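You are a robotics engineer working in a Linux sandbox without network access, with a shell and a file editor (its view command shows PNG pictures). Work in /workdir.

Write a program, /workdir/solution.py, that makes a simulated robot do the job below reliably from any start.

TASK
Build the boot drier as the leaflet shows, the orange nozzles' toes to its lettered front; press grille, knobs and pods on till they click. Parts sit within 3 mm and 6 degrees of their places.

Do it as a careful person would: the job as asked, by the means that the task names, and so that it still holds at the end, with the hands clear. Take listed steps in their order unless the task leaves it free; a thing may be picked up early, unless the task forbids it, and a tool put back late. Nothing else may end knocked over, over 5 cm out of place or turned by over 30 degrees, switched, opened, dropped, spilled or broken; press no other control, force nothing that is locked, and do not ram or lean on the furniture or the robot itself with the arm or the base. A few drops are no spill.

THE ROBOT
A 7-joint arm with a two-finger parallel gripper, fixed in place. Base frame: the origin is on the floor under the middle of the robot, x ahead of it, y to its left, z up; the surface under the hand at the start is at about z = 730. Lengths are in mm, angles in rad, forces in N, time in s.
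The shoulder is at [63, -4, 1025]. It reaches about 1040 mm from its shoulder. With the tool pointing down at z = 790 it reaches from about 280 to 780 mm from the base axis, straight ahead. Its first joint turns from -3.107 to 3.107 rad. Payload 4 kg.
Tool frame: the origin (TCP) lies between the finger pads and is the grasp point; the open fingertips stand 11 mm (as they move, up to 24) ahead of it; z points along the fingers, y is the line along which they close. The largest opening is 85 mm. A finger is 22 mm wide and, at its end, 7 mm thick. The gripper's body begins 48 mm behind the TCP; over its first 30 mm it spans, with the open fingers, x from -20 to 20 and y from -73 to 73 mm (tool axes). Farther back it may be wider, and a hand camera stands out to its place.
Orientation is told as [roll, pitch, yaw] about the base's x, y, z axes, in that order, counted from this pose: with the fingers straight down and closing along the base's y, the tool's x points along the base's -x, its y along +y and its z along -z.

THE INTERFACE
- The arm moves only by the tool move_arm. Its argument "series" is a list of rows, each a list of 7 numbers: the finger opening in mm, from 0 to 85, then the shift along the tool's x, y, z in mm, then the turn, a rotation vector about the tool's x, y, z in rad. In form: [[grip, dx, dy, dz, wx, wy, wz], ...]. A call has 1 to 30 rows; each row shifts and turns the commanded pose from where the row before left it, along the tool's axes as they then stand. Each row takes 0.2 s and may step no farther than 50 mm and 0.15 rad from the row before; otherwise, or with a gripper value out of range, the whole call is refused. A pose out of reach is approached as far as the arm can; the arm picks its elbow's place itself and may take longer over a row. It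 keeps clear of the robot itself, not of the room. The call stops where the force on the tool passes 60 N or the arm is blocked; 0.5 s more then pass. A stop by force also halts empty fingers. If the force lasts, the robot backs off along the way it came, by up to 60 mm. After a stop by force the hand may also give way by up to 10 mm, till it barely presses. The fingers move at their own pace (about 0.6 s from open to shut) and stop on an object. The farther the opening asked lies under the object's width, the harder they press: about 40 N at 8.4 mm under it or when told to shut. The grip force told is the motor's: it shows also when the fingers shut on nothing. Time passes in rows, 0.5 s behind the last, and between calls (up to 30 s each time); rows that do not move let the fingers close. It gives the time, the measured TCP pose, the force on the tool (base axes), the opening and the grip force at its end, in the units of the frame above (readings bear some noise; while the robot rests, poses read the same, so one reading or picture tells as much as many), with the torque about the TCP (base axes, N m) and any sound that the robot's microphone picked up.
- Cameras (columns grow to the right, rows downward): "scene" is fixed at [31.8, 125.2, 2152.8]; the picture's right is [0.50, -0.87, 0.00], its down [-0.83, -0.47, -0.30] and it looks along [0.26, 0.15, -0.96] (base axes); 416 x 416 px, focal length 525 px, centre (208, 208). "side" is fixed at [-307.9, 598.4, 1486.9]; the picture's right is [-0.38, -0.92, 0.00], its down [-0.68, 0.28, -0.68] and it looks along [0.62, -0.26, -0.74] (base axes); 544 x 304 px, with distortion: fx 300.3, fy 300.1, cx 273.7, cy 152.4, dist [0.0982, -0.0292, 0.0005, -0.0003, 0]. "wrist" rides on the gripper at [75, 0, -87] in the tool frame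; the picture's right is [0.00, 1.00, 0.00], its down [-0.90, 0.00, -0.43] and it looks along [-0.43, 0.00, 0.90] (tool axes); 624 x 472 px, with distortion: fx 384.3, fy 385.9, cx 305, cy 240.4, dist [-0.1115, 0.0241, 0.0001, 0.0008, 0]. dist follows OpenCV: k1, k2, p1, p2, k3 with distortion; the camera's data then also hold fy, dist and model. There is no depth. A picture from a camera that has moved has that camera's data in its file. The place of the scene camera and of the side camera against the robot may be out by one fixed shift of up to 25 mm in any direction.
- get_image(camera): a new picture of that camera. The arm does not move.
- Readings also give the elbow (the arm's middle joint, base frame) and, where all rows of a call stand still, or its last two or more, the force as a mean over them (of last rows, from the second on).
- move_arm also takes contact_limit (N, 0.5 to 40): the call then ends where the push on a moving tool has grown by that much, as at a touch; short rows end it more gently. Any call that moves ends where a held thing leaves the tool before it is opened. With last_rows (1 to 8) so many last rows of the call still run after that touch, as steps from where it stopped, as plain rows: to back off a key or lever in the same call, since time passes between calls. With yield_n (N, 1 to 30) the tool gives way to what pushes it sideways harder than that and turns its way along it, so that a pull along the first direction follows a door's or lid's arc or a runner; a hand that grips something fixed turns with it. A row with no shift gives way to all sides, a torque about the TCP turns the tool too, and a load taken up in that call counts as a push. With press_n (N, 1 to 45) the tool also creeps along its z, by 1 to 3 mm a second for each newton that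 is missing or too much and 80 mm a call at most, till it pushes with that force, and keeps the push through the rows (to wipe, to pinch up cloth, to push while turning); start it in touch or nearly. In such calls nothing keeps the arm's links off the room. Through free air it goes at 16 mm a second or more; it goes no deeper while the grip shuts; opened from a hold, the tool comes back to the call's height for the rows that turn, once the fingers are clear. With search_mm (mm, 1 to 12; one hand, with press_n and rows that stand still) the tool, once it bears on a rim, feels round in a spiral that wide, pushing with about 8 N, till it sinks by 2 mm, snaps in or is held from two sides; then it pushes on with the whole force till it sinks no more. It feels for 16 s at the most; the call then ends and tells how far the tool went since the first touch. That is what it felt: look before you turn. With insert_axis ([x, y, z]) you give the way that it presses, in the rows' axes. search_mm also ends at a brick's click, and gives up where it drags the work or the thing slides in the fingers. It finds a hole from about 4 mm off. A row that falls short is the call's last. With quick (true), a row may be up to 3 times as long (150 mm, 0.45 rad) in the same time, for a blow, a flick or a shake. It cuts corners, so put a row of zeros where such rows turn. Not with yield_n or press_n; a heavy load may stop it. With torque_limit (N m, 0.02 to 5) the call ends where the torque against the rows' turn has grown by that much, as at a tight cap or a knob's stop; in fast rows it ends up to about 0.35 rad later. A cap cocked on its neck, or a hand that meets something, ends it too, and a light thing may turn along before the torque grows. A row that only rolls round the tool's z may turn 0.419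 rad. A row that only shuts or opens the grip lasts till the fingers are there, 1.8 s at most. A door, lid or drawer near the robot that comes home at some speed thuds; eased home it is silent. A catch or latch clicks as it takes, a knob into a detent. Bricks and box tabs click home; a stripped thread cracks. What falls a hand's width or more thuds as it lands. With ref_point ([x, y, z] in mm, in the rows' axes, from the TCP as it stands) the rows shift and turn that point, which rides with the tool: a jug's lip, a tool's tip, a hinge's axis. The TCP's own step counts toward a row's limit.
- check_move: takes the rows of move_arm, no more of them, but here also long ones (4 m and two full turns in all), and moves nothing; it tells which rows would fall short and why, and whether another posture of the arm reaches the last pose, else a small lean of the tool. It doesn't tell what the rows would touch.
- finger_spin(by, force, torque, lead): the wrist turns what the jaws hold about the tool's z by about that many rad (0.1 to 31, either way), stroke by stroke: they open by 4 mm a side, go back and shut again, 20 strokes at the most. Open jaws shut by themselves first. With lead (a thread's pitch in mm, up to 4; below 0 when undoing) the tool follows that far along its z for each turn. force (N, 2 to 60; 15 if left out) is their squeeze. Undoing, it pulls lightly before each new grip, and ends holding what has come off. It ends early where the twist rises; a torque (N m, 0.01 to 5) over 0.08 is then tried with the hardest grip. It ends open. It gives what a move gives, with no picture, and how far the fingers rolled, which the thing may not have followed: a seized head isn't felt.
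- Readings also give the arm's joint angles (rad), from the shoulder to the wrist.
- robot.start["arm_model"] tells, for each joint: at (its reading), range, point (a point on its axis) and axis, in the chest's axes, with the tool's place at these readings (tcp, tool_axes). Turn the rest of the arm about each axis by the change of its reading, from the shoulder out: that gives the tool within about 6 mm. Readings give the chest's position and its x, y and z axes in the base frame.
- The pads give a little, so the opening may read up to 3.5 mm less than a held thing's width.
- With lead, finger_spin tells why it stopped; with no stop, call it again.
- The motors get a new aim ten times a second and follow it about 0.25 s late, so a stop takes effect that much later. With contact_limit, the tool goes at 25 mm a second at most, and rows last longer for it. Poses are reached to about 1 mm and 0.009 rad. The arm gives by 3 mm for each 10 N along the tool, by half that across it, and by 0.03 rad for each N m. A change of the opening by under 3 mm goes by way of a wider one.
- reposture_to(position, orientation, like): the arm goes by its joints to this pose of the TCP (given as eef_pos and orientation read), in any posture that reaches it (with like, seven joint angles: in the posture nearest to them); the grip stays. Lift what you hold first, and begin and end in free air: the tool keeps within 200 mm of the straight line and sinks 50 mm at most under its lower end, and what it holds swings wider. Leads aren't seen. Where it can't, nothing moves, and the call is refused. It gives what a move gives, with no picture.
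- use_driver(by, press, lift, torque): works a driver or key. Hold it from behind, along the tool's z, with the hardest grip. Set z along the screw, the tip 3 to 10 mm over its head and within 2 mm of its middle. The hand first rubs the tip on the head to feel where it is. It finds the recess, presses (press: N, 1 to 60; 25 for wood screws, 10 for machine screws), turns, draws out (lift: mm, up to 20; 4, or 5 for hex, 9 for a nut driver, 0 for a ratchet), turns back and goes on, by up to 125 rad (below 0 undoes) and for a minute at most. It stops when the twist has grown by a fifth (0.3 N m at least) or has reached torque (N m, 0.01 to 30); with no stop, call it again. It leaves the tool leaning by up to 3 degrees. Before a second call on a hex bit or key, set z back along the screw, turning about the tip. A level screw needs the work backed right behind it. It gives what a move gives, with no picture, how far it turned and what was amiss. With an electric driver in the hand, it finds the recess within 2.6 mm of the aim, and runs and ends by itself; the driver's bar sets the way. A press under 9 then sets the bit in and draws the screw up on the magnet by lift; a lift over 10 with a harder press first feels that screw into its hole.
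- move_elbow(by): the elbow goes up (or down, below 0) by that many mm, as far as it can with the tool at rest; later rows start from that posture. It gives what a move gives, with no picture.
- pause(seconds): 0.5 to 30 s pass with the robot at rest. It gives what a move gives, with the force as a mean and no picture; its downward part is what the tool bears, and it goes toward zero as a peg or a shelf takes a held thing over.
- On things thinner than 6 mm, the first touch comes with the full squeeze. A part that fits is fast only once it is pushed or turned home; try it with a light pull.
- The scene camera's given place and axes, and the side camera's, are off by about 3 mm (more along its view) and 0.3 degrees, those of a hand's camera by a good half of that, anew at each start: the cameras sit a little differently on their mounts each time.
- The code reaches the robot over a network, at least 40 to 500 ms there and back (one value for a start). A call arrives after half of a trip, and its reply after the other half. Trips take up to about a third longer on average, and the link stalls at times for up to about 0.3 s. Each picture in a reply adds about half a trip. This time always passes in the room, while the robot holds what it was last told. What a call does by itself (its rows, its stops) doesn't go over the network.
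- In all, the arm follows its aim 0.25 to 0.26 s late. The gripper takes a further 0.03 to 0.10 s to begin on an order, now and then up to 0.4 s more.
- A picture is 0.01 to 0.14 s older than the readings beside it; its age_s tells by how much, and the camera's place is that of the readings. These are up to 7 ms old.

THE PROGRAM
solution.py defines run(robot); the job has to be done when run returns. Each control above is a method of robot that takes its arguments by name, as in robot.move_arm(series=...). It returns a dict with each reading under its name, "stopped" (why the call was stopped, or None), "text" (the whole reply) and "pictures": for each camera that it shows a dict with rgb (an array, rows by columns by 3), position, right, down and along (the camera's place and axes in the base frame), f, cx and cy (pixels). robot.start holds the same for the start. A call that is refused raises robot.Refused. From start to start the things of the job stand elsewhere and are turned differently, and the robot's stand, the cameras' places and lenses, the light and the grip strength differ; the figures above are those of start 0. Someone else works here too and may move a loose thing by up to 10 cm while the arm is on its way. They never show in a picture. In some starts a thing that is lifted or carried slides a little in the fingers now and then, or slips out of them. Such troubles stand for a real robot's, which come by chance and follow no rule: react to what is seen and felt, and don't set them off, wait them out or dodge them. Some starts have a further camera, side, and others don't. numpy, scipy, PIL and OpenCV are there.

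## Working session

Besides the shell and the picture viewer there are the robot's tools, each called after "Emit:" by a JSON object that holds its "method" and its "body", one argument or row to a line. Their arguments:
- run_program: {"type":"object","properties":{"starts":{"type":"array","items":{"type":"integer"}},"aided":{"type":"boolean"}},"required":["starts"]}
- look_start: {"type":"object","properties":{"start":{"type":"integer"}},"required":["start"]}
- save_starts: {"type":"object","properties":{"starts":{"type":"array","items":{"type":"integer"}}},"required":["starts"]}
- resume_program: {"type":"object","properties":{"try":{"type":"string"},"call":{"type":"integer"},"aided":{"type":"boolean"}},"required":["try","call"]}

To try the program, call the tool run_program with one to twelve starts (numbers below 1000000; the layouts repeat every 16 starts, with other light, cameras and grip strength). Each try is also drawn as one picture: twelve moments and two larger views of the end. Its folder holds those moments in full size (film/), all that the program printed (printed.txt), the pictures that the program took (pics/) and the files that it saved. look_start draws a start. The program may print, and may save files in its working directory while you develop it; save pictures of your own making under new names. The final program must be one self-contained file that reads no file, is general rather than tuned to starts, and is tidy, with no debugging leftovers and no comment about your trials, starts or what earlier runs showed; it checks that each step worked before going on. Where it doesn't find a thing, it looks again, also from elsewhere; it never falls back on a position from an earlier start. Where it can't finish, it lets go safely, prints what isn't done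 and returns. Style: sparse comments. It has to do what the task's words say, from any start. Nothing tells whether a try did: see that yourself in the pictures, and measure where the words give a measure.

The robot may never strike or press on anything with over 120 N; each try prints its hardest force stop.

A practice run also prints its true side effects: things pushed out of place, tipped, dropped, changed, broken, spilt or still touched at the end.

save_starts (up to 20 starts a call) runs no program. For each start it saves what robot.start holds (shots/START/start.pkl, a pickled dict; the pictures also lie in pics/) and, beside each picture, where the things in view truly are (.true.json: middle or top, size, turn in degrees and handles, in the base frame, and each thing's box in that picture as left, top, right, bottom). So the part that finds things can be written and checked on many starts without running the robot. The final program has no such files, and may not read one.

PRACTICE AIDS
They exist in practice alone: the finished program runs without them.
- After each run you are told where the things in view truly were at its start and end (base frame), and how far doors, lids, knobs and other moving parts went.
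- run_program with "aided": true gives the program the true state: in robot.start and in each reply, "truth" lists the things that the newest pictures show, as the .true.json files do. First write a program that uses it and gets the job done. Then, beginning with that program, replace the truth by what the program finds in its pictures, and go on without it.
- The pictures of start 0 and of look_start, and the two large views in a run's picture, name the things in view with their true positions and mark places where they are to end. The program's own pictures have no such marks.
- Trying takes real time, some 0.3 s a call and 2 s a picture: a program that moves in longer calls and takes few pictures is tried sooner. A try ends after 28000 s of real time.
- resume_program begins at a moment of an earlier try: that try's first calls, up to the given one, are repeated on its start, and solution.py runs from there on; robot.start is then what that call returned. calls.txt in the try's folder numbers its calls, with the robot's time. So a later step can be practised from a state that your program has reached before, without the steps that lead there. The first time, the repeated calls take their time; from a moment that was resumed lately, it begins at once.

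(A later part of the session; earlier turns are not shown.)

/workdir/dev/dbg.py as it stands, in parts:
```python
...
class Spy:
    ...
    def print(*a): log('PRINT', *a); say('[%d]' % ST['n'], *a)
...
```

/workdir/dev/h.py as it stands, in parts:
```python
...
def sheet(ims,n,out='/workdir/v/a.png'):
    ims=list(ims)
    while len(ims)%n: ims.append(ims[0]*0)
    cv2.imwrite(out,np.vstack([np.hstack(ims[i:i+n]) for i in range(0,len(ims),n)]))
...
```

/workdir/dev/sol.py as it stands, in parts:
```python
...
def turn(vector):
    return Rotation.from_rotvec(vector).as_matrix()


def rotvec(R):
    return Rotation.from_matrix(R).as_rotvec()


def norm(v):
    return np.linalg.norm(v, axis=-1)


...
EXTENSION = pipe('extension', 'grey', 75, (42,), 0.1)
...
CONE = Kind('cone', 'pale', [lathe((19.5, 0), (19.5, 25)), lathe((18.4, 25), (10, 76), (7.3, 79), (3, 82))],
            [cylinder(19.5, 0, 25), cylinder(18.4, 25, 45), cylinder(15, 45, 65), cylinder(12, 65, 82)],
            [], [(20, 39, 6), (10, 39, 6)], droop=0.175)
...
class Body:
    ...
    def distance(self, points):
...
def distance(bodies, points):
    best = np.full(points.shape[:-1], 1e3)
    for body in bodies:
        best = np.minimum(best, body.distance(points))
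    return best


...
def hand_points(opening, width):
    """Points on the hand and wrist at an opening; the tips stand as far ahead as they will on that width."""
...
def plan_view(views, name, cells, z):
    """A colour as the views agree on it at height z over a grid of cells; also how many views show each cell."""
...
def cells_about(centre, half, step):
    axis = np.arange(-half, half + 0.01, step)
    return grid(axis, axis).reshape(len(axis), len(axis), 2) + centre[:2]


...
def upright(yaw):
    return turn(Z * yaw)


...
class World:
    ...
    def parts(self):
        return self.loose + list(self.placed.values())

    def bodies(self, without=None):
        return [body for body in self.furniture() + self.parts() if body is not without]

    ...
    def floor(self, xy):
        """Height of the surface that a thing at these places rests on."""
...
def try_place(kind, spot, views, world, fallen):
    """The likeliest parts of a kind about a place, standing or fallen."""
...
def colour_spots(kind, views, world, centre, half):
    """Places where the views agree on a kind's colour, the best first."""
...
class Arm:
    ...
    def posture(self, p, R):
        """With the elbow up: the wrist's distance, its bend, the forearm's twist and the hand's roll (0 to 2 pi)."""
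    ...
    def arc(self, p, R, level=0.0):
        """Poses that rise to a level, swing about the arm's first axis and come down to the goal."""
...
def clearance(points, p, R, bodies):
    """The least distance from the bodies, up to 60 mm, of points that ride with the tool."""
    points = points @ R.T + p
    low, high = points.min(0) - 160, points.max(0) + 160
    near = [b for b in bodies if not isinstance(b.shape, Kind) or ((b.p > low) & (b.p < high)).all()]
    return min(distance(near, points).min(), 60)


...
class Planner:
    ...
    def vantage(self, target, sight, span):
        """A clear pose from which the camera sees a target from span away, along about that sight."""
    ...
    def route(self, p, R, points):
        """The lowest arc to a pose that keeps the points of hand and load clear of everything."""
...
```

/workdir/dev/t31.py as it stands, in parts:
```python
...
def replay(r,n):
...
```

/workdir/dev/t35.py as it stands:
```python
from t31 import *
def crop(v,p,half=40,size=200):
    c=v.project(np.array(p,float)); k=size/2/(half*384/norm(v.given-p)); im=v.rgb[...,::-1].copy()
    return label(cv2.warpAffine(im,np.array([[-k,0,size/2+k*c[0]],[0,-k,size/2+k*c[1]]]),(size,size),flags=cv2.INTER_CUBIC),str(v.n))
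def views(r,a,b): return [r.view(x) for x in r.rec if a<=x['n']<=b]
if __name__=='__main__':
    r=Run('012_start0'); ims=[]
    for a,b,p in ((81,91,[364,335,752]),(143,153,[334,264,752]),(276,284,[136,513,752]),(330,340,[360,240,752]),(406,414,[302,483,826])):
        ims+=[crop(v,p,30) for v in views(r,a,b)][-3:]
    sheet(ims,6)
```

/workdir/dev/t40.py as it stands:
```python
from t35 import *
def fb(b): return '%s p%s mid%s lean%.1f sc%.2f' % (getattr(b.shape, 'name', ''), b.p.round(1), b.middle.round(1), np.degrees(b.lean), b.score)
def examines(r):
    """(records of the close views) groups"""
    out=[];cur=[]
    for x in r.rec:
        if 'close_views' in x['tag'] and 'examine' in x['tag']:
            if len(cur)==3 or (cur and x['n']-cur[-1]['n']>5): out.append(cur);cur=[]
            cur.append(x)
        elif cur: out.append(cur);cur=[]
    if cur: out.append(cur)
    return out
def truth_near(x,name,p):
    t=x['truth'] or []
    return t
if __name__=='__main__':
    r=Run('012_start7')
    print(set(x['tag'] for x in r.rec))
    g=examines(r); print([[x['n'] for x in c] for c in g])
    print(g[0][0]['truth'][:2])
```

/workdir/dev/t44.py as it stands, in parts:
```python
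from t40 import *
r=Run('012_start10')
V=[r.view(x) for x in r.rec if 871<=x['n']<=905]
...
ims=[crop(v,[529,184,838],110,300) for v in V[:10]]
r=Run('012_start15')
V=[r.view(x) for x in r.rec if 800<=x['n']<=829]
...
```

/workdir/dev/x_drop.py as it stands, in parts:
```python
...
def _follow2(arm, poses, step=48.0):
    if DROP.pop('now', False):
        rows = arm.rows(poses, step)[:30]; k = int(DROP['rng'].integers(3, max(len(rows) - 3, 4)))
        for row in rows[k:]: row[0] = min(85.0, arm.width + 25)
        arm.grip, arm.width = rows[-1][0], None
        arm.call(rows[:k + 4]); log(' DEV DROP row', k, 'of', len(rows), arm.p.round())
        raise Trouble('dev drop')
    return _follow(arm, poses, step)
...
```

View /workdir/v/a.png

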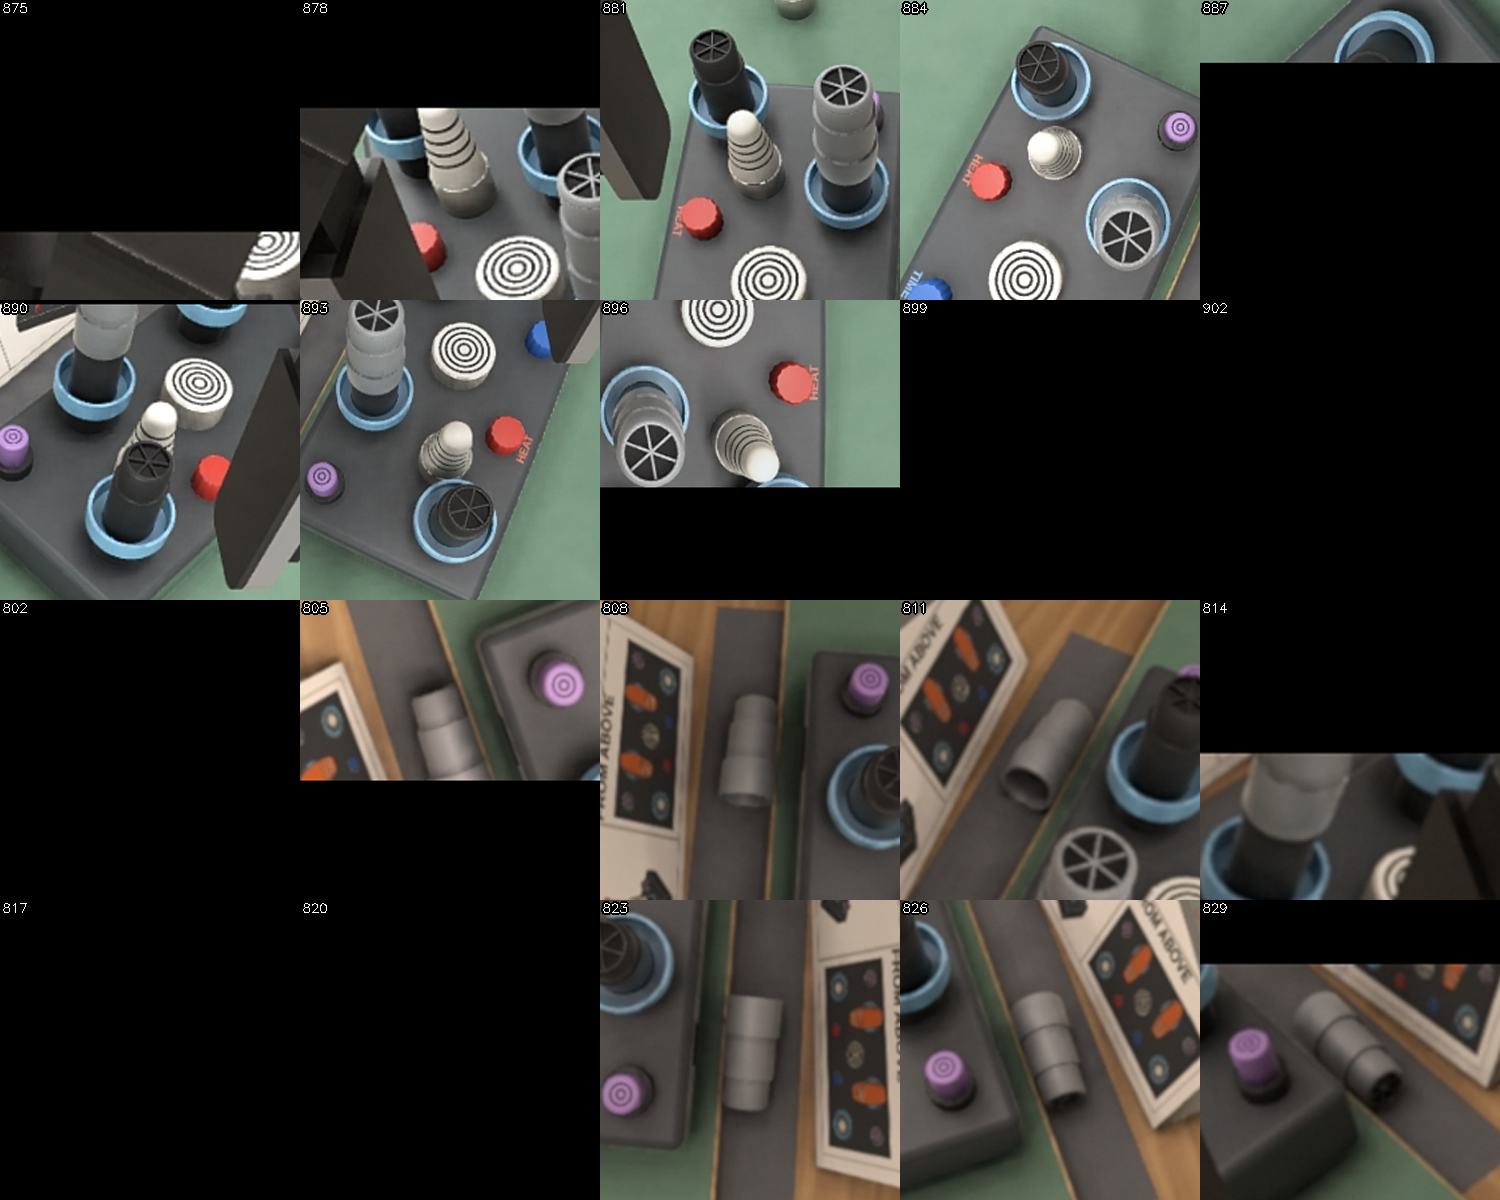

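```bash
cd /workdir/dev; cat > t45.py <<'E'
from t40 import *
ims=[]
for name,a,b,kind,p in (('012_start10',871,902,CONE,[529,184,838]),('012_start15',800,829,EXTENSION,[628,-22,749])):
    r=Run(name); V=views(r,a,b); w,arm,pl,steps=replay(r,b); w.loose=[]
    sp=colour_spots(kind,V,w,w.tray.p,620); d=norm(sp-p[:2]); print(len(sp),d.round()[:30])
    known=w.parts(); print([round(distance(known,np.r_[s,w.floor(s)+10]).item()) for s in sp[:30]])
    cells=cells_about(w.tray.p,500,4); colour,count=plan_view(V,kind.colour,cells,w.floor(cells)+18)
    im=cv2.cvtColor((colour*255).astype(np.uint8),8); im=cv2.resize(im,None,fx=3,fy=3)
    for s in sp[:25]: cv2.circle(im,tuple(((s-cells[0,0])[::-1]/4*3).astype(int)),3,(0,0,255),-1)
    cv2.circle(im,tuple(((p[:2]-cells[0,0])[::-1]/4*3).astype(int)),12,(0,255,0),1); ims.append(im)
    for f in (False,True): print([fb(x) for x in try_place(kind,sp[d.argmin()],V,w,f)],[fb(x) for x in try_place(kind,np.array(p[:2],float),V,w,f)])
sheet(ims,2)
E
python t45.py
```

```text
34 [224. 714. 197. 335. 479. 325. 235. 161.  70. 539.  52. 182. 249. 439. 207. 102. 456. 168. 391. 313. 290. 337. 366. 314. 116. 471. 466. 262.  88.  97.]
[166, 481, 107, 107, 389, 233, 30, 91, 30, 401, 29, 27, 100, 251, 104, 35, 364, 32, 240, 229, 240, 237, 235, 257, 33, 280, 348, 24, -10, 25]
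['cone p[484.1 184.4 797.2] mid[484.1 184.4 838.2] lean0.0 sc0.22'] ['cone p[529.8 183.8 797.2] mid[529.8 183.8 838.2] lean0.0 sc0.76']
['cone p[539.5 191.4 824. ] mid[503.2 176.6 812. ] lean106.9 sc0.32', 'cone p[493.6 159.6 812.8] mid[481.4 196.7 800.4] lean107.6 sc0.23', 'cone p[470.5 169.1 819.6] mid[508.8 182.1 812.5] lean99.9 sc0.25'] ['cone p[532.2 184.  878.3] mid[534.7 185.  837.4] lean176.3 sc0.31', 'cone p[534.6 176.5 824.4] mid[513.6 209.  810.9] lean109.2 sc0.43', 'cone p[539.6 180.4 823.8] mid[502.4 193.  811.9] lean106.9 sc0.32']
39 [249. 325.  92. 639. 361. 124. 185. 429. 416. 298. 284. 441. 347. 250.  13. 226.  73. 505. 149. 188. 565. 343. 302. 367. 137. 194. 208. 368. 192. 281.]
[165, 107, 107, 506, 76, 34, 97, 490, 348, 31, 26, 398, 23, 314, 91, 34, 94, 343, 32, 22, 263, 402, 285, 404, 37, 240, 22, 238, 253, 17]
['extension p[626.  -31.  729.9] mid[626.  -31.  767.4] lean0.0 sc0.45'] ['extension p[626.1 -31.  729.9] mid[626.1 -31.  767.4] lean0.0 sc0.44']
['extension p[628.6  14.6 751.8] mid[627.5 -22.7 748.2] lean95.5 sc0.79', 'extension p[639.1  13.7 753.4] mid[631.1 -22.7 749.2] lean96.4 sc0.50', 'extension p[625.6 -58.  739.9] mid[626.6 -20.9 745.4] lean81.6 sc0.39'] ['extension p[628.6  14.6 751.8] mid[627.5 -22.7 748.2] lean95.5 sc0.79', 'extension p[640.8  12.9 752.8] mid[630.7 -23.1 748.8] lean96.0 sc0.47', 'extension p[629.2 -58.  740.3] mid[627.8 -20.9 745.6] lean81.8 sc0.44']
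```

View /workdir/v/a.png

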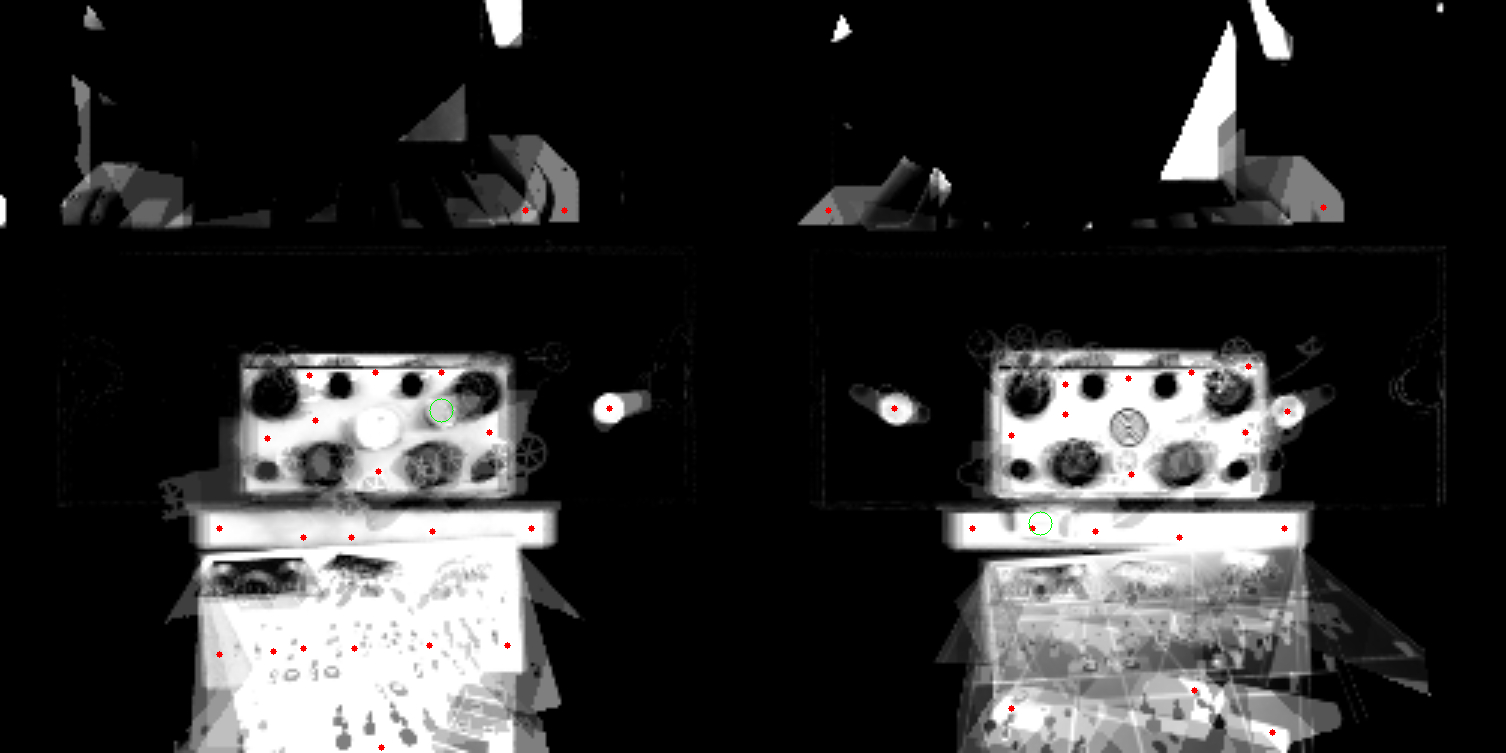

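```bash
cd /workdir; grep -h "DEV DROP" runs/012_start*/log.txt | awk '{printf "%s | ", $0} END {print ""}' | sed 's/  DEV DROP//g' | cut -c1-2500; grep -n "boot" runs/012_start1/log.txt | grep -v onpost | head; awk '$1>=74 && $1<=130' runs/012_start0/log.txt | grep -v "onpost\| base 1" | cut -c1-200; cd dev; python - <<'E'
from t40 import *
r=Run('012_start1'); w,arm,pl,steps=replay(r,r.rec[-1]['n']); print(w.tray.p,np.degrees(rotvec(w.tray.R)),w.tray.shape.solids[0],w.table.shape.solids[0])
E
```

```text
43 75s row 10 of 18 [420. 347. 879.] | 244 479s row 6 of 18 [217. 470. 878.] | 374 724s row 6 of 14 [426. 425. 884.] | 74 120s row 14 of 30 [217. 546. 878.] | 220 366s row 19 of 30 [432. 406. 890.] | 358 582s row 18 of 27 [222. 570. 922.] | 690 1175s row 14 of 25 [295. 517. 964.] | 913 1604s row 5 of 19 [ 150.  681. 1040.] | 1015 1784s row 7 of 24 [ 143.  544. 1088.] | 131 200s row 7 of 30 [436. -37. 891.] | 320 522s row 10 of 24 [554. 309. 922.] | 524 918s row 22 of 30 [598. 163. 953.] | 683 1180s row 3 of 30 [617. 388. 979.] | 871 1524s row 23 of 30 [ 508.  226. 1012.] | 65 109s row 21 of 30 [442. 162. 879.] | 436 736s row 3 of 29 [399. 310. 995.] | 536 901s row 24 of 28 [546.  26. 932.] | 619 1044s row 21 of 30 [435. 289. 950.] | 727 1230s row 17 of 30 [589.  95. 980.] | 65 110s row 8 of 19 [430. 106. 881.] | 454 789s row 21 of 28 [ 547. -120.  951.] | 562 989s row 14 of 21 [454.  81. 951.] | 651 1149s row 6 of 22 [376.  83. 951.] | 826 1466s row 13 of 19 [ 549.   16. 1025.] | 966 1729s row 6 of 25 [ 471.  242. 1090.] | 43 69s row 12 of 20 [455. 382. 880.] | 295 497s row 10 of 14 [461. 456. 855.] | 461 758s row 7 of 30 [523. 165. 902.] | 541 877s row 8 of 19 [413. 571. 922.] | 787 1278s row 13 of 19 [528. 328. 902.] | 917 1484s row 18 of 30 [439. 433. 952.] | 
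288:901 1582s == left boot
289:901 1582s  plan boot p[ 40.7 721.3 742.3] lean0.0 yaw-134.8 sc0.79 tilt7 beta7 op 58 roll2.3 
294:913 1604s PRINT left boot: dev drop
302:944 1648s stock 2 of 2 ['boot p[ 47.4 635.1 762.1] lean90.0 yaw-146.8 sc0.88']
303:944 1648s == left boot
304:944 1648s  plan boot p[573.4 156.1 742.3] lean0.0 yaw-42.8 sc1.00 tilt8 beta7 op 58 roll5.4 
313:966 1684s == right boot
314:975 1703s  examine boot p[ 47.4 635.1 762.1] lean90.0 yaw-146.8 sc0.88 -> boot p[ 47.7 635.  761.5] lean90.4 yaw-146.6 sc0.91
315:975 1703s  plan boot p[ 47.7 635.  761.5] lean90.4 yaw-146.6 sc0.91 tilt38 beta52 op 57 roll2.0 VIA boot p[ 37.1 531.7 742.3] lean0.0 yaw-90.0 sc0.00
318:987 1729s  PUT DOWN boot p[ 37.1 531.7 742.3] lean0.0 yaw-90.0 sc0.00
74 121s stock 20 of 20 []
74 121s == blue knob
74 121s  NO PLAN blue knob p[365.3 334.3 742.1] lean0.0 yaw-0.0 sc0.72
78 139s    . {'contact_limit': 3} [361.8, 338.0, 784.6] F [0.4, -1.4, 1.0] op 0.0  stopped in row 6: the force on the tool changed by as much as was asked; the commanded pose now lies on the ro 
80 143s  DRAG [-30.   0.   0.]
80 143s == blue knob
91 168s  examine blue knob p[347.3 334.3 742.1] lean0.0 yaw-0.0 sc0.00 -> blue knob p[364.  335.1 760.7] lean173.2 yaw0.1 sc0.77
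91 168s  NO PLAN blue knob p[364.  335.1 760.7] lean173.2 yaw0.1 sc0.77
96 186s    . {'contact_limit': 3} [364.8, 334.4, 791.7] F [0.0, 0.1, 0.2] op 0.0  stopped in row 4: the force on the tool changed by as much as was asked; the commanded pose now lies on the ro 
98 190s  DRAG [-30.   0.   0.]
98 190s == blue knob
107 209s  examine blue knob p[346.  335.1 760.7] lean173.2 yaw0.1 sc0.00 -> blue knob p[363.7 334.9 761.2] lean173.9 yaw0.1 sc0.67
107 209s  NO PLAN blue knob p[363.7 334.9 761.2] lean173.9 yaw0.1 sc0.67
107 209s  MAKE ROOM extension p[369.  291.2 742.1] lean0.0 yaw-0.0 sc0.79
110 216s  sight d [ 0.4  0.2 -0. ] sc0.99
117 226s  hold [-0.59 -0.08 53.3 ] vs plan [-0.59 -0.08  0.04] vs seen [-0.22  0.71  0.  ] rot [ 0. -0.  0.] sc0.78
118 229s  PUT DOWN extension p[489.5 164.2 742.1] lean0.0 yaw90.0 sc0.00
122 240s  track d [-0.  0. -0.] rot [-0.  0. -0.] sc0.85
124 244s    . {'contact_limit': 4} [490.5, 162.4, 795.4] F [-0.3, -0.6, 0.1] op 34.8  stopped in row 4: the force on the tool changed by as much as was asked; the commanded pose now lies on the ro 
124 244s  low [ 0.  -0.   8.5] [ 0.9 -0.4 -0.1]! lean0.2
126 247s == blue knob
126 247s  plan blue knob p[363.7 334.9 761.2] lean173.9 yaw0.1 sc0.67 tilt6 beta180 op 46 roll2.9 VIA blue knob p[333.9 263.2 760.1] lean180.0 yaw-60.0 sc0.00
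129 255s  sight d [ 1.  -0.1  0. ] sc0.69
[306.75 441.75 742.31] [  0.   0. -45.] (array([  0.,   0., -15.]), array([424.26, 177.01,  15.  ]), 0.0) (array([-236.,  318.,  -45.]), array([884.26, 555.01,  45.  ]), 0.0)
```

```bash
cd /workdir; grep -h "placed vs held.*yaw" runs/0*/log.txt | cut -c1-140; grep -c "press_n" runs/012*/log.txt runs/011*/log.txt; grep -h -B2 "press_n" runs/012_start1/log.txt | cut -c1-200 | head -30
```

```text
636 1070s  placed vs held [-0.35  0.33 -0.49] vs seat [-0.53 -0.79  0.  ] sc0.83 yaw -0.0
660 1108s  placed vs held [-0.46 -0.24 -0.77] vs seat [ 0.11 -0.18  0.  ] sc0.83 yaw 0.1
562 880s  placed vs held [ 0.45 -0.53 -0.54] vs seat [ 0.63 -0.46  0.  ] sc0.84 yaw 0.2
647 1024s  placed vs held [ 0.36 -0.77 -0.51] vs seat [ 0.11 -0.26  0.  ] sc0.86 yaw -0.2
565 887s  placed vs held [0.03 0.26 0.31] vs seat [ 0.06  0.01 -0.  ] sc0.86 yaw -0.1
598 943s  placed vs held [0.27 0.05 0.05] vs seat [ 0.62 -0.34 -0.  ] sc0.85 yaw -0.3
966 1684s  placed vs held [ 0.59  0.13 -0.06] vs seat [-0.17 -0.86 -0.  ] sc0.87 yaw 0.5
889 1577s  placed vs held [0.55 0.62 0.22] vs seat [-0.19 -0.05 -0.  ] sc0.80 yaw -0.1
1084 1955s  placed vs held [-0.03  0.62  0.39] vs seat [ 0.01 -0.37 -0.  ] sc0.84 yaw 4.5
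1216 1964s  placed vs held [0.57 0.42 0.45] vs seat [ 0.15 -0.96 -0.  ] sc0.84 yaw 0.4
1238 1996s  placed vs held [-0.07 -0.35 -0.13] vs seat [ 0.32 -0.82 -0.  ] sc0.85 yaw -0.0
runs/012_start0/log.txt:0
runs/012_start1/log.txt:4
runs/012_start10/log.txt:1
runs/012_start15/log.txt:2
runs/012_start5/log.txt:1
runs/012_start7/log.txt:4
runs/011_start13/log.txt:1
runs/011_start2/log.txt:1
runs/011_start3/log.txt:0
133 215s  low [ 0.9 -0.8 19.3] [ 1.1  0.2 16.3] [-0.6 -0.8 13.2] [ 0.5  0.2 10.7]! lean0.2
135 216s  track d [0. 0. 0.] rot [-0. -0. -0.] sc0.92
136 219s    . {'press_n': 10, 'search_mm': 5, 'insert_axis': [0.011999712002073592, -0.001999854668490924, 0.9999260010086609]} [282.7, 484.5, 826.5] F [-0.3, -0.2, -0.4] op 27.6 snap stopped in row 2
--
171 292s  low [ 0.1  1.8 15.8] [-0.8 -0.4 13.8] [-0.4  1.  12.4] [ 0.8 -0.1  6.7]! lean0.2
173 293s  track d [ 0. -0. -0.] rot [-0.  0.  0.] sc0.92
174 296s    . {'press_n': 10, 'search_mm': 5, 'insert_axis': [-0.004999979166692708, 0.0029999580001363996, 0.9999830000856662]} [355.4, 492.5, 830.2] F [0.5, -0.4, 1.3] op 34.6  stopped in row 2: it 
--
199 333s  low [ 0.2 -0.1 18.7] [ 0.3 -0.3 15.9] [ 0.7 -0.1 14.9] [ 0.4 -0.4 10.1]! lean0.2
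201 334s  track d [-0.  0.  0.] rot [-0. -0. -0.] sc0.90
202 337s    . {'press_n': 10, 'search_mm': 5, 'insert_axis': [-0.003999989333341866, 0.0029999715000700246, 0.9999875000500413]} [293.1, 632.9, 838.7] F [0.7, -1.5, 0.8] op 21.9 snap stopped in row 2:
--
292 477s  low [-1.2  1.8 24.5] [-0.3  0.9 22.8] [-0.4 -0.1 19.1] [-1.1 -1.5  8.7]! lean0.5
294 478s  track d [-0. -0. -0.] rot [-0. -0.  0.] sc0.97
295 485s    . {'press_n': 10, 'search_mm': 5, 'insert_axis': [-0.003999989333341865, -0.008999806501560067, 0.9999515006080381]} [357.5, 492.0, 824.5] F [-0.4, 0.6, 1.2] op 50.7 snap stopped in row 2:
```

```bash
cd /workdir/dev; cat > t46.py <<'E'
from t40 import *
r=Run('012_start10'); print([(x['n'],x['tag']) for x in r.rec if 730<x['n']<745])
x=[x for x in r.rec if x['n']<=739][-1]; w,arm,pl,steps=replay(r,x['n'])
part=[p for p in w.loose if p.shape is EXTENSION][0]; print(fb(part), arm.p, arm.roll)
axis=part.R[:,2]; heading=np.arctan2(axis[1],axis[0])
P=[pl.vantage(part.middle, upright(heading + a) @ turn(Y * 0.65) @ -Z, 190) for a in (0, np.pi / 2, np.pi)]
for p,R in P:
    print(p,R[:,2],arm.posture(p,R))
    for lv in (900,1000,1100):
        ps=arm.arc(p,R,lv); print(lv,np.array([clearance(hand_points(85,85),*q,w.bodies()) for q in ps]).round())
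    try: pl.route(p,R,hand_points(85,85))
    except Trouble as e: print(e)
    arm.p,arm.R=p,R; arm.roll=arm.posture(p,R)[3]
E
python t46.py
```

```text
[(736, '<module>/attempt/insert'), (739, 'examine/close_views/look_from'), (743, 'survey/regain_base/look_from')]
extension p[ 477.3 -399.2  751.3] mid[ 473.1 -436.3  747.9] lean95.2 sc1.00 [ 443.48 -412.01  875.43] 0.8159643879013851
[ 446.2  -414.36  876.31] [-0.01 -0.22 -0.98] (np.float64(542.7738021667261), np.float64(0.8437733095263678), np.float64(0.22492963050991693), np.float64(0.8248337021901687))
900 [15. 15. 12. 12. 21. 21. 21.]
1000 [10. 10. 10. 10.  8.  8.  8.  8. 21. 21. 21.]
1100 [10. 10. 10. 10. 10. 10. 10.  8.  8.  8.  8.  8.  8.  8. 21. 21. 21.]
[ 539.52 -407.24  859.41] [-0.31 -0.29 -0.9 ] (np.float64(666.764181813394), np.float64(1.3959044420088003), np.float64(0.42458142629697104), np.float64(3.246570271017057))
900 [ 12.  12.  13.  10.   3.  -3.  -7. -10. -12. -13. -12. -10.  -6.  -2.  -5.  -7.  -8.  -7.  -5.  -2.   3.   8.  15.  21.  22.  22.  40.  40.  40.]
1000 [  8.   8.   8.   8.   8.  10.   3.  -3.  -7. -10. -12. -13. -12. -10.  -6.  -2.  -5.  -7.  -8.  -7.  -5.  -2.   3.   8.  15.  20.  19.  19.  19.  19.  25.  40.  40.
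  40.]
1100 [  8.   8.   8.   8.   8.   8.   8.   8.  10.   3.  -3.  -7. -10. -12. -13. -12. -10.  -6.  -2.  -5.  -7.  -8.  -7.  -5.  -2.   3.  10.  20.  27.  29.  29.  19.  19.
  19.  19.  22.  40.  40.  40.]
there is no clear way
[ 481.92 -381.35  868.72] [-0.01 -0.22 -0.98] (np.float64(547.287109868989), np.float64(0.8562983867343805), np.float64(0.2390593719551841), np.float64(4.913702096130391))
900 [22. 22. 24. 27. 27. 27. 28. 30. 33. 37. 41. 46. 51. 57. 60. 60. 60. 60. 60. 60. 60.]
1000 [25. 19. 19. 19. 19. 21. 23. 26. 26. 26. 28. 30. 33. 37. 42. 47. 53. 60. 60. 60. 60. 60. 60. 60. 60. 60. 60.]
1100 [22. 19. 19. 19. 19. 29. 29. 27. 25. 26. 26. 26. 28. 30. 33. 37. 42. 47. 53. 60. 60. 60. 60. 60. 60. 60. 60. 60. 60. 60. 60.]
```

```bash
cd /workdir; grep "==\|placed vs\|home \|bearings\| hold \|MOVE" runs/012_start1/log.txt | cut -c1-150 | head -52; grep " base " runs/012_start1/log.txt | head -20
```

```text
31 42s bearings eye [ 0.65  0.22 -2.61  0.89 -0.87  1.88] bias [ 0.41 -0.91 -0.14] base  p[357.2 491.  797.3] lean0.0 yaw-45.0 sc0.00
31 42s == blue knob
50 81s  hold [ 2.1   0.01 33.99] vs plan [-1.    0.01 -0.49] vs seen [-0.49 -0.11  0.13] rot [-0.3  0.1  0.2] sc0.81
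58 93s  home True [ 0.1 -0.1 -0.1] snap
62 97s  placed vs held [-0.17  0.13  0.07] vs seat [-0.06  0.03 -0.  ] sc0.76 
62 97s == red knob
72 113s  hold [-0.76  0.05 28.89] vs plan [-0.76  0.05  0.  ] vs seen [-0.58  0.91  0.  ] rot [-0.   0.1 -0.1] sc0.77
105 164s == red knob
124 199s  hold [-0.59  0.02 29.83] vs plan [-0.59  0.02  0.94] vs seen [-0.8  -0.73  0.01] rot [0.3 0.6 0.1] sc0.64
138 221s  home True [-0.6 -0.6 -0.8] snap
142 226s  placed vs held [0.54 0.1  0.77] vs seat [-0.05 -0.51 -0.  ] sc0.70 
142 226s == filter
163 278s  hold [-2.34  0.24 33.45] vs plan [-2.34  0.24 -0.65] vs seen [-0.79  0.22  0.12] rot [-0.  -0.5  0.2] sc0.72
176 298s  home True [-0.1 -0.6 -1. ] 
180 302s  placed vs held [-1.01  1.02  0.99] vs seat [-1.13  0.39 -0.  ] sc0.81 
180 302s == left pod
190 317s  hold [ 0.78  0.08 41.11] vs plan [ 0.78  0.08 -0.17] vs seen [ 0.27 -0.16  0.  ] rot [ 0.  -0.2  0.4] sc0.63
204 339s  home True [ 0.4 -1.3  0.1] snap
208 344s  placed vs held [-0.1   0.57 -0.05] vs seat [ 0.32 -0.78  0.  ] sc0.68 
208 344s == right pod
218 358s  hold [-0.96 -0.04 40.86] vs plan [-0.96 -0.04 -0.43] vs seen [-0.21 -0.48 -0.  ] rot [ 0.2 -0.1  0.1] sc0.45
251 408s == right pod
261 426s  hold [ 1.46  0.03 41.19] vs plan [ 1.46  0.03 -0.1 ] vs seen [-0.58 -0.22  0.  ] rot [-0.2  0.1  0.2] sc0.60
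270 443s  home True [ 0.8 -0.8 -0.2] snap
274 447s  placed vs held [-1.34  0.52  0.17] vs seat [-0.5  -0.33 -0.  ] sc0.82 
274 447s == grille
284 463s  hold [-0.81 -0.06 26.81] vs plan [-0.81 -0.06  0.2 ] vs seen [-0.26 -0.21 -0.  ] rot [ 0.2  0.  -0.2] sc0.87
297 487s  home True [-0.3 -0.5  0.1] snap
301 492s  placed vs held [ 0.26  0.02 -0.1 ] vs seat [-0.03 -0.47  0.  ] sc0.93 
301 492s == rear left riser
311 506s  hold [-1.25 -0.08 71.52] vs plan [-1.25 -0.08  0.26] vs seen [-0.09 -0.06  0.  ] rot [-0.2 -0.4  0.2] sc0.73
319 518s  home True [ 0.1 -0.5 -0.1] 
323 522s  placed vs held [-0.33 -0.58  0.06] vs seat [-0.22 -1.04 -0.  ] sc0.68 
323 522s == rear right riser
333 536s  hold [ 0.04  0.03 70.66] vs plan [ 0.04  0.03 -0.61] vs seen [ 0.15 -0.31  0.  ] rot [-0.1  0.1 -0.3] sc0.83
342 553s  home True [ 0.4 -0.1  0.1] 
346 558s  placed vs held [-0.68  0.27 -0.1 ] vs seat [-0.26  0.15 -0.  ] sc0.69 
346 558s == front left riser
356 574s  hold [-22.56   0.16  67.67] vs plan [0.4  0.16 0.98] vs seen [0.15 0.06 0.06] rot [-0.1 -0.  -0.4] sc0.81
389 624s == front left riser
399 648s  hold [-14.8   -0.12  69.15] vs plan [ 0.73 -0.12 -0.06] vs seen [0.73 0.48 0.19] rot [ 0.2  0.1 -0.3] sc0.73
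407 663s  home True [-0.1  0.   0.4] 
411 668s  placed vs held [-0.08  0.15 -0.37] vs seat [-0.19  0.16  0.  ] sc0.81 
411 668s == front right riser
455 743s == front right riser
475 795s  hold [56.26  0.36 35.28] vs plan [0.82 0.36 1.06] vs seen [ 0.03 -0.39  1.69] rot [-0.5 -1.4  0.4] sc0.87
484 815s == front right riser
504 858s  hold [-1.83 -0.08 71.54] vs plan [-1.83 -0.08  0.28] vs seen [-0.2   0.32 -0.  ] rot [ 0.1 -0.1 -0.1] sc0.72
512 873s  home True [-0.1 -0.4 -0.4] 
516 877s  placed vs held [-0.29  0.44  0.35] vs seat [-0.35  0.04 -0.  ] sc0.68 
516 877s == rear left cup
526 893s  hold [-0.69 -0.01 25.52] vs plan [-0.69 -0.01  0.21] vs seen [-0.17  0.92 -0.  ] rot [ 0.1  0.1 -0.1] sc0.78
31 42s bearings eye [ 0.65  0.22 -2.61  0.89 -0.87  1.88] bias [ 0.41 -0.91 -0.14] base  p[357.2 491.  797.3] lean0.0 yaw-45.0 sc0.00
105 164s  base 10 views as is d [0. 0. 0.] yaw 0.00 sc0.59
105 164s  base 10 views fit d [-0.1  0.   0. ] yaw -0.03 sc0.59
721 1217s  base 10 views as is d [0. 0. 0.] yaw 0.00 sc0.60
721 1217s  base 10 views fit d [-0.2  0.2  0. ] yaw 0.03 sc0.62
958 1674s  base 1 views as is d [0. 0. 0.] yaw 0.00 sc0.52
958 1674s  base 1 views fit d [-0.3  0.2  0. ] yaw 0.05 sc0.55
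1141 1978s  base 10 views as is d [0. 0. 0.] yaw 0.00 sc0.60
1141 1978s  base 10 views fit d [-0.4  0.2  0. ] yaw 0.07 sc0.64
```

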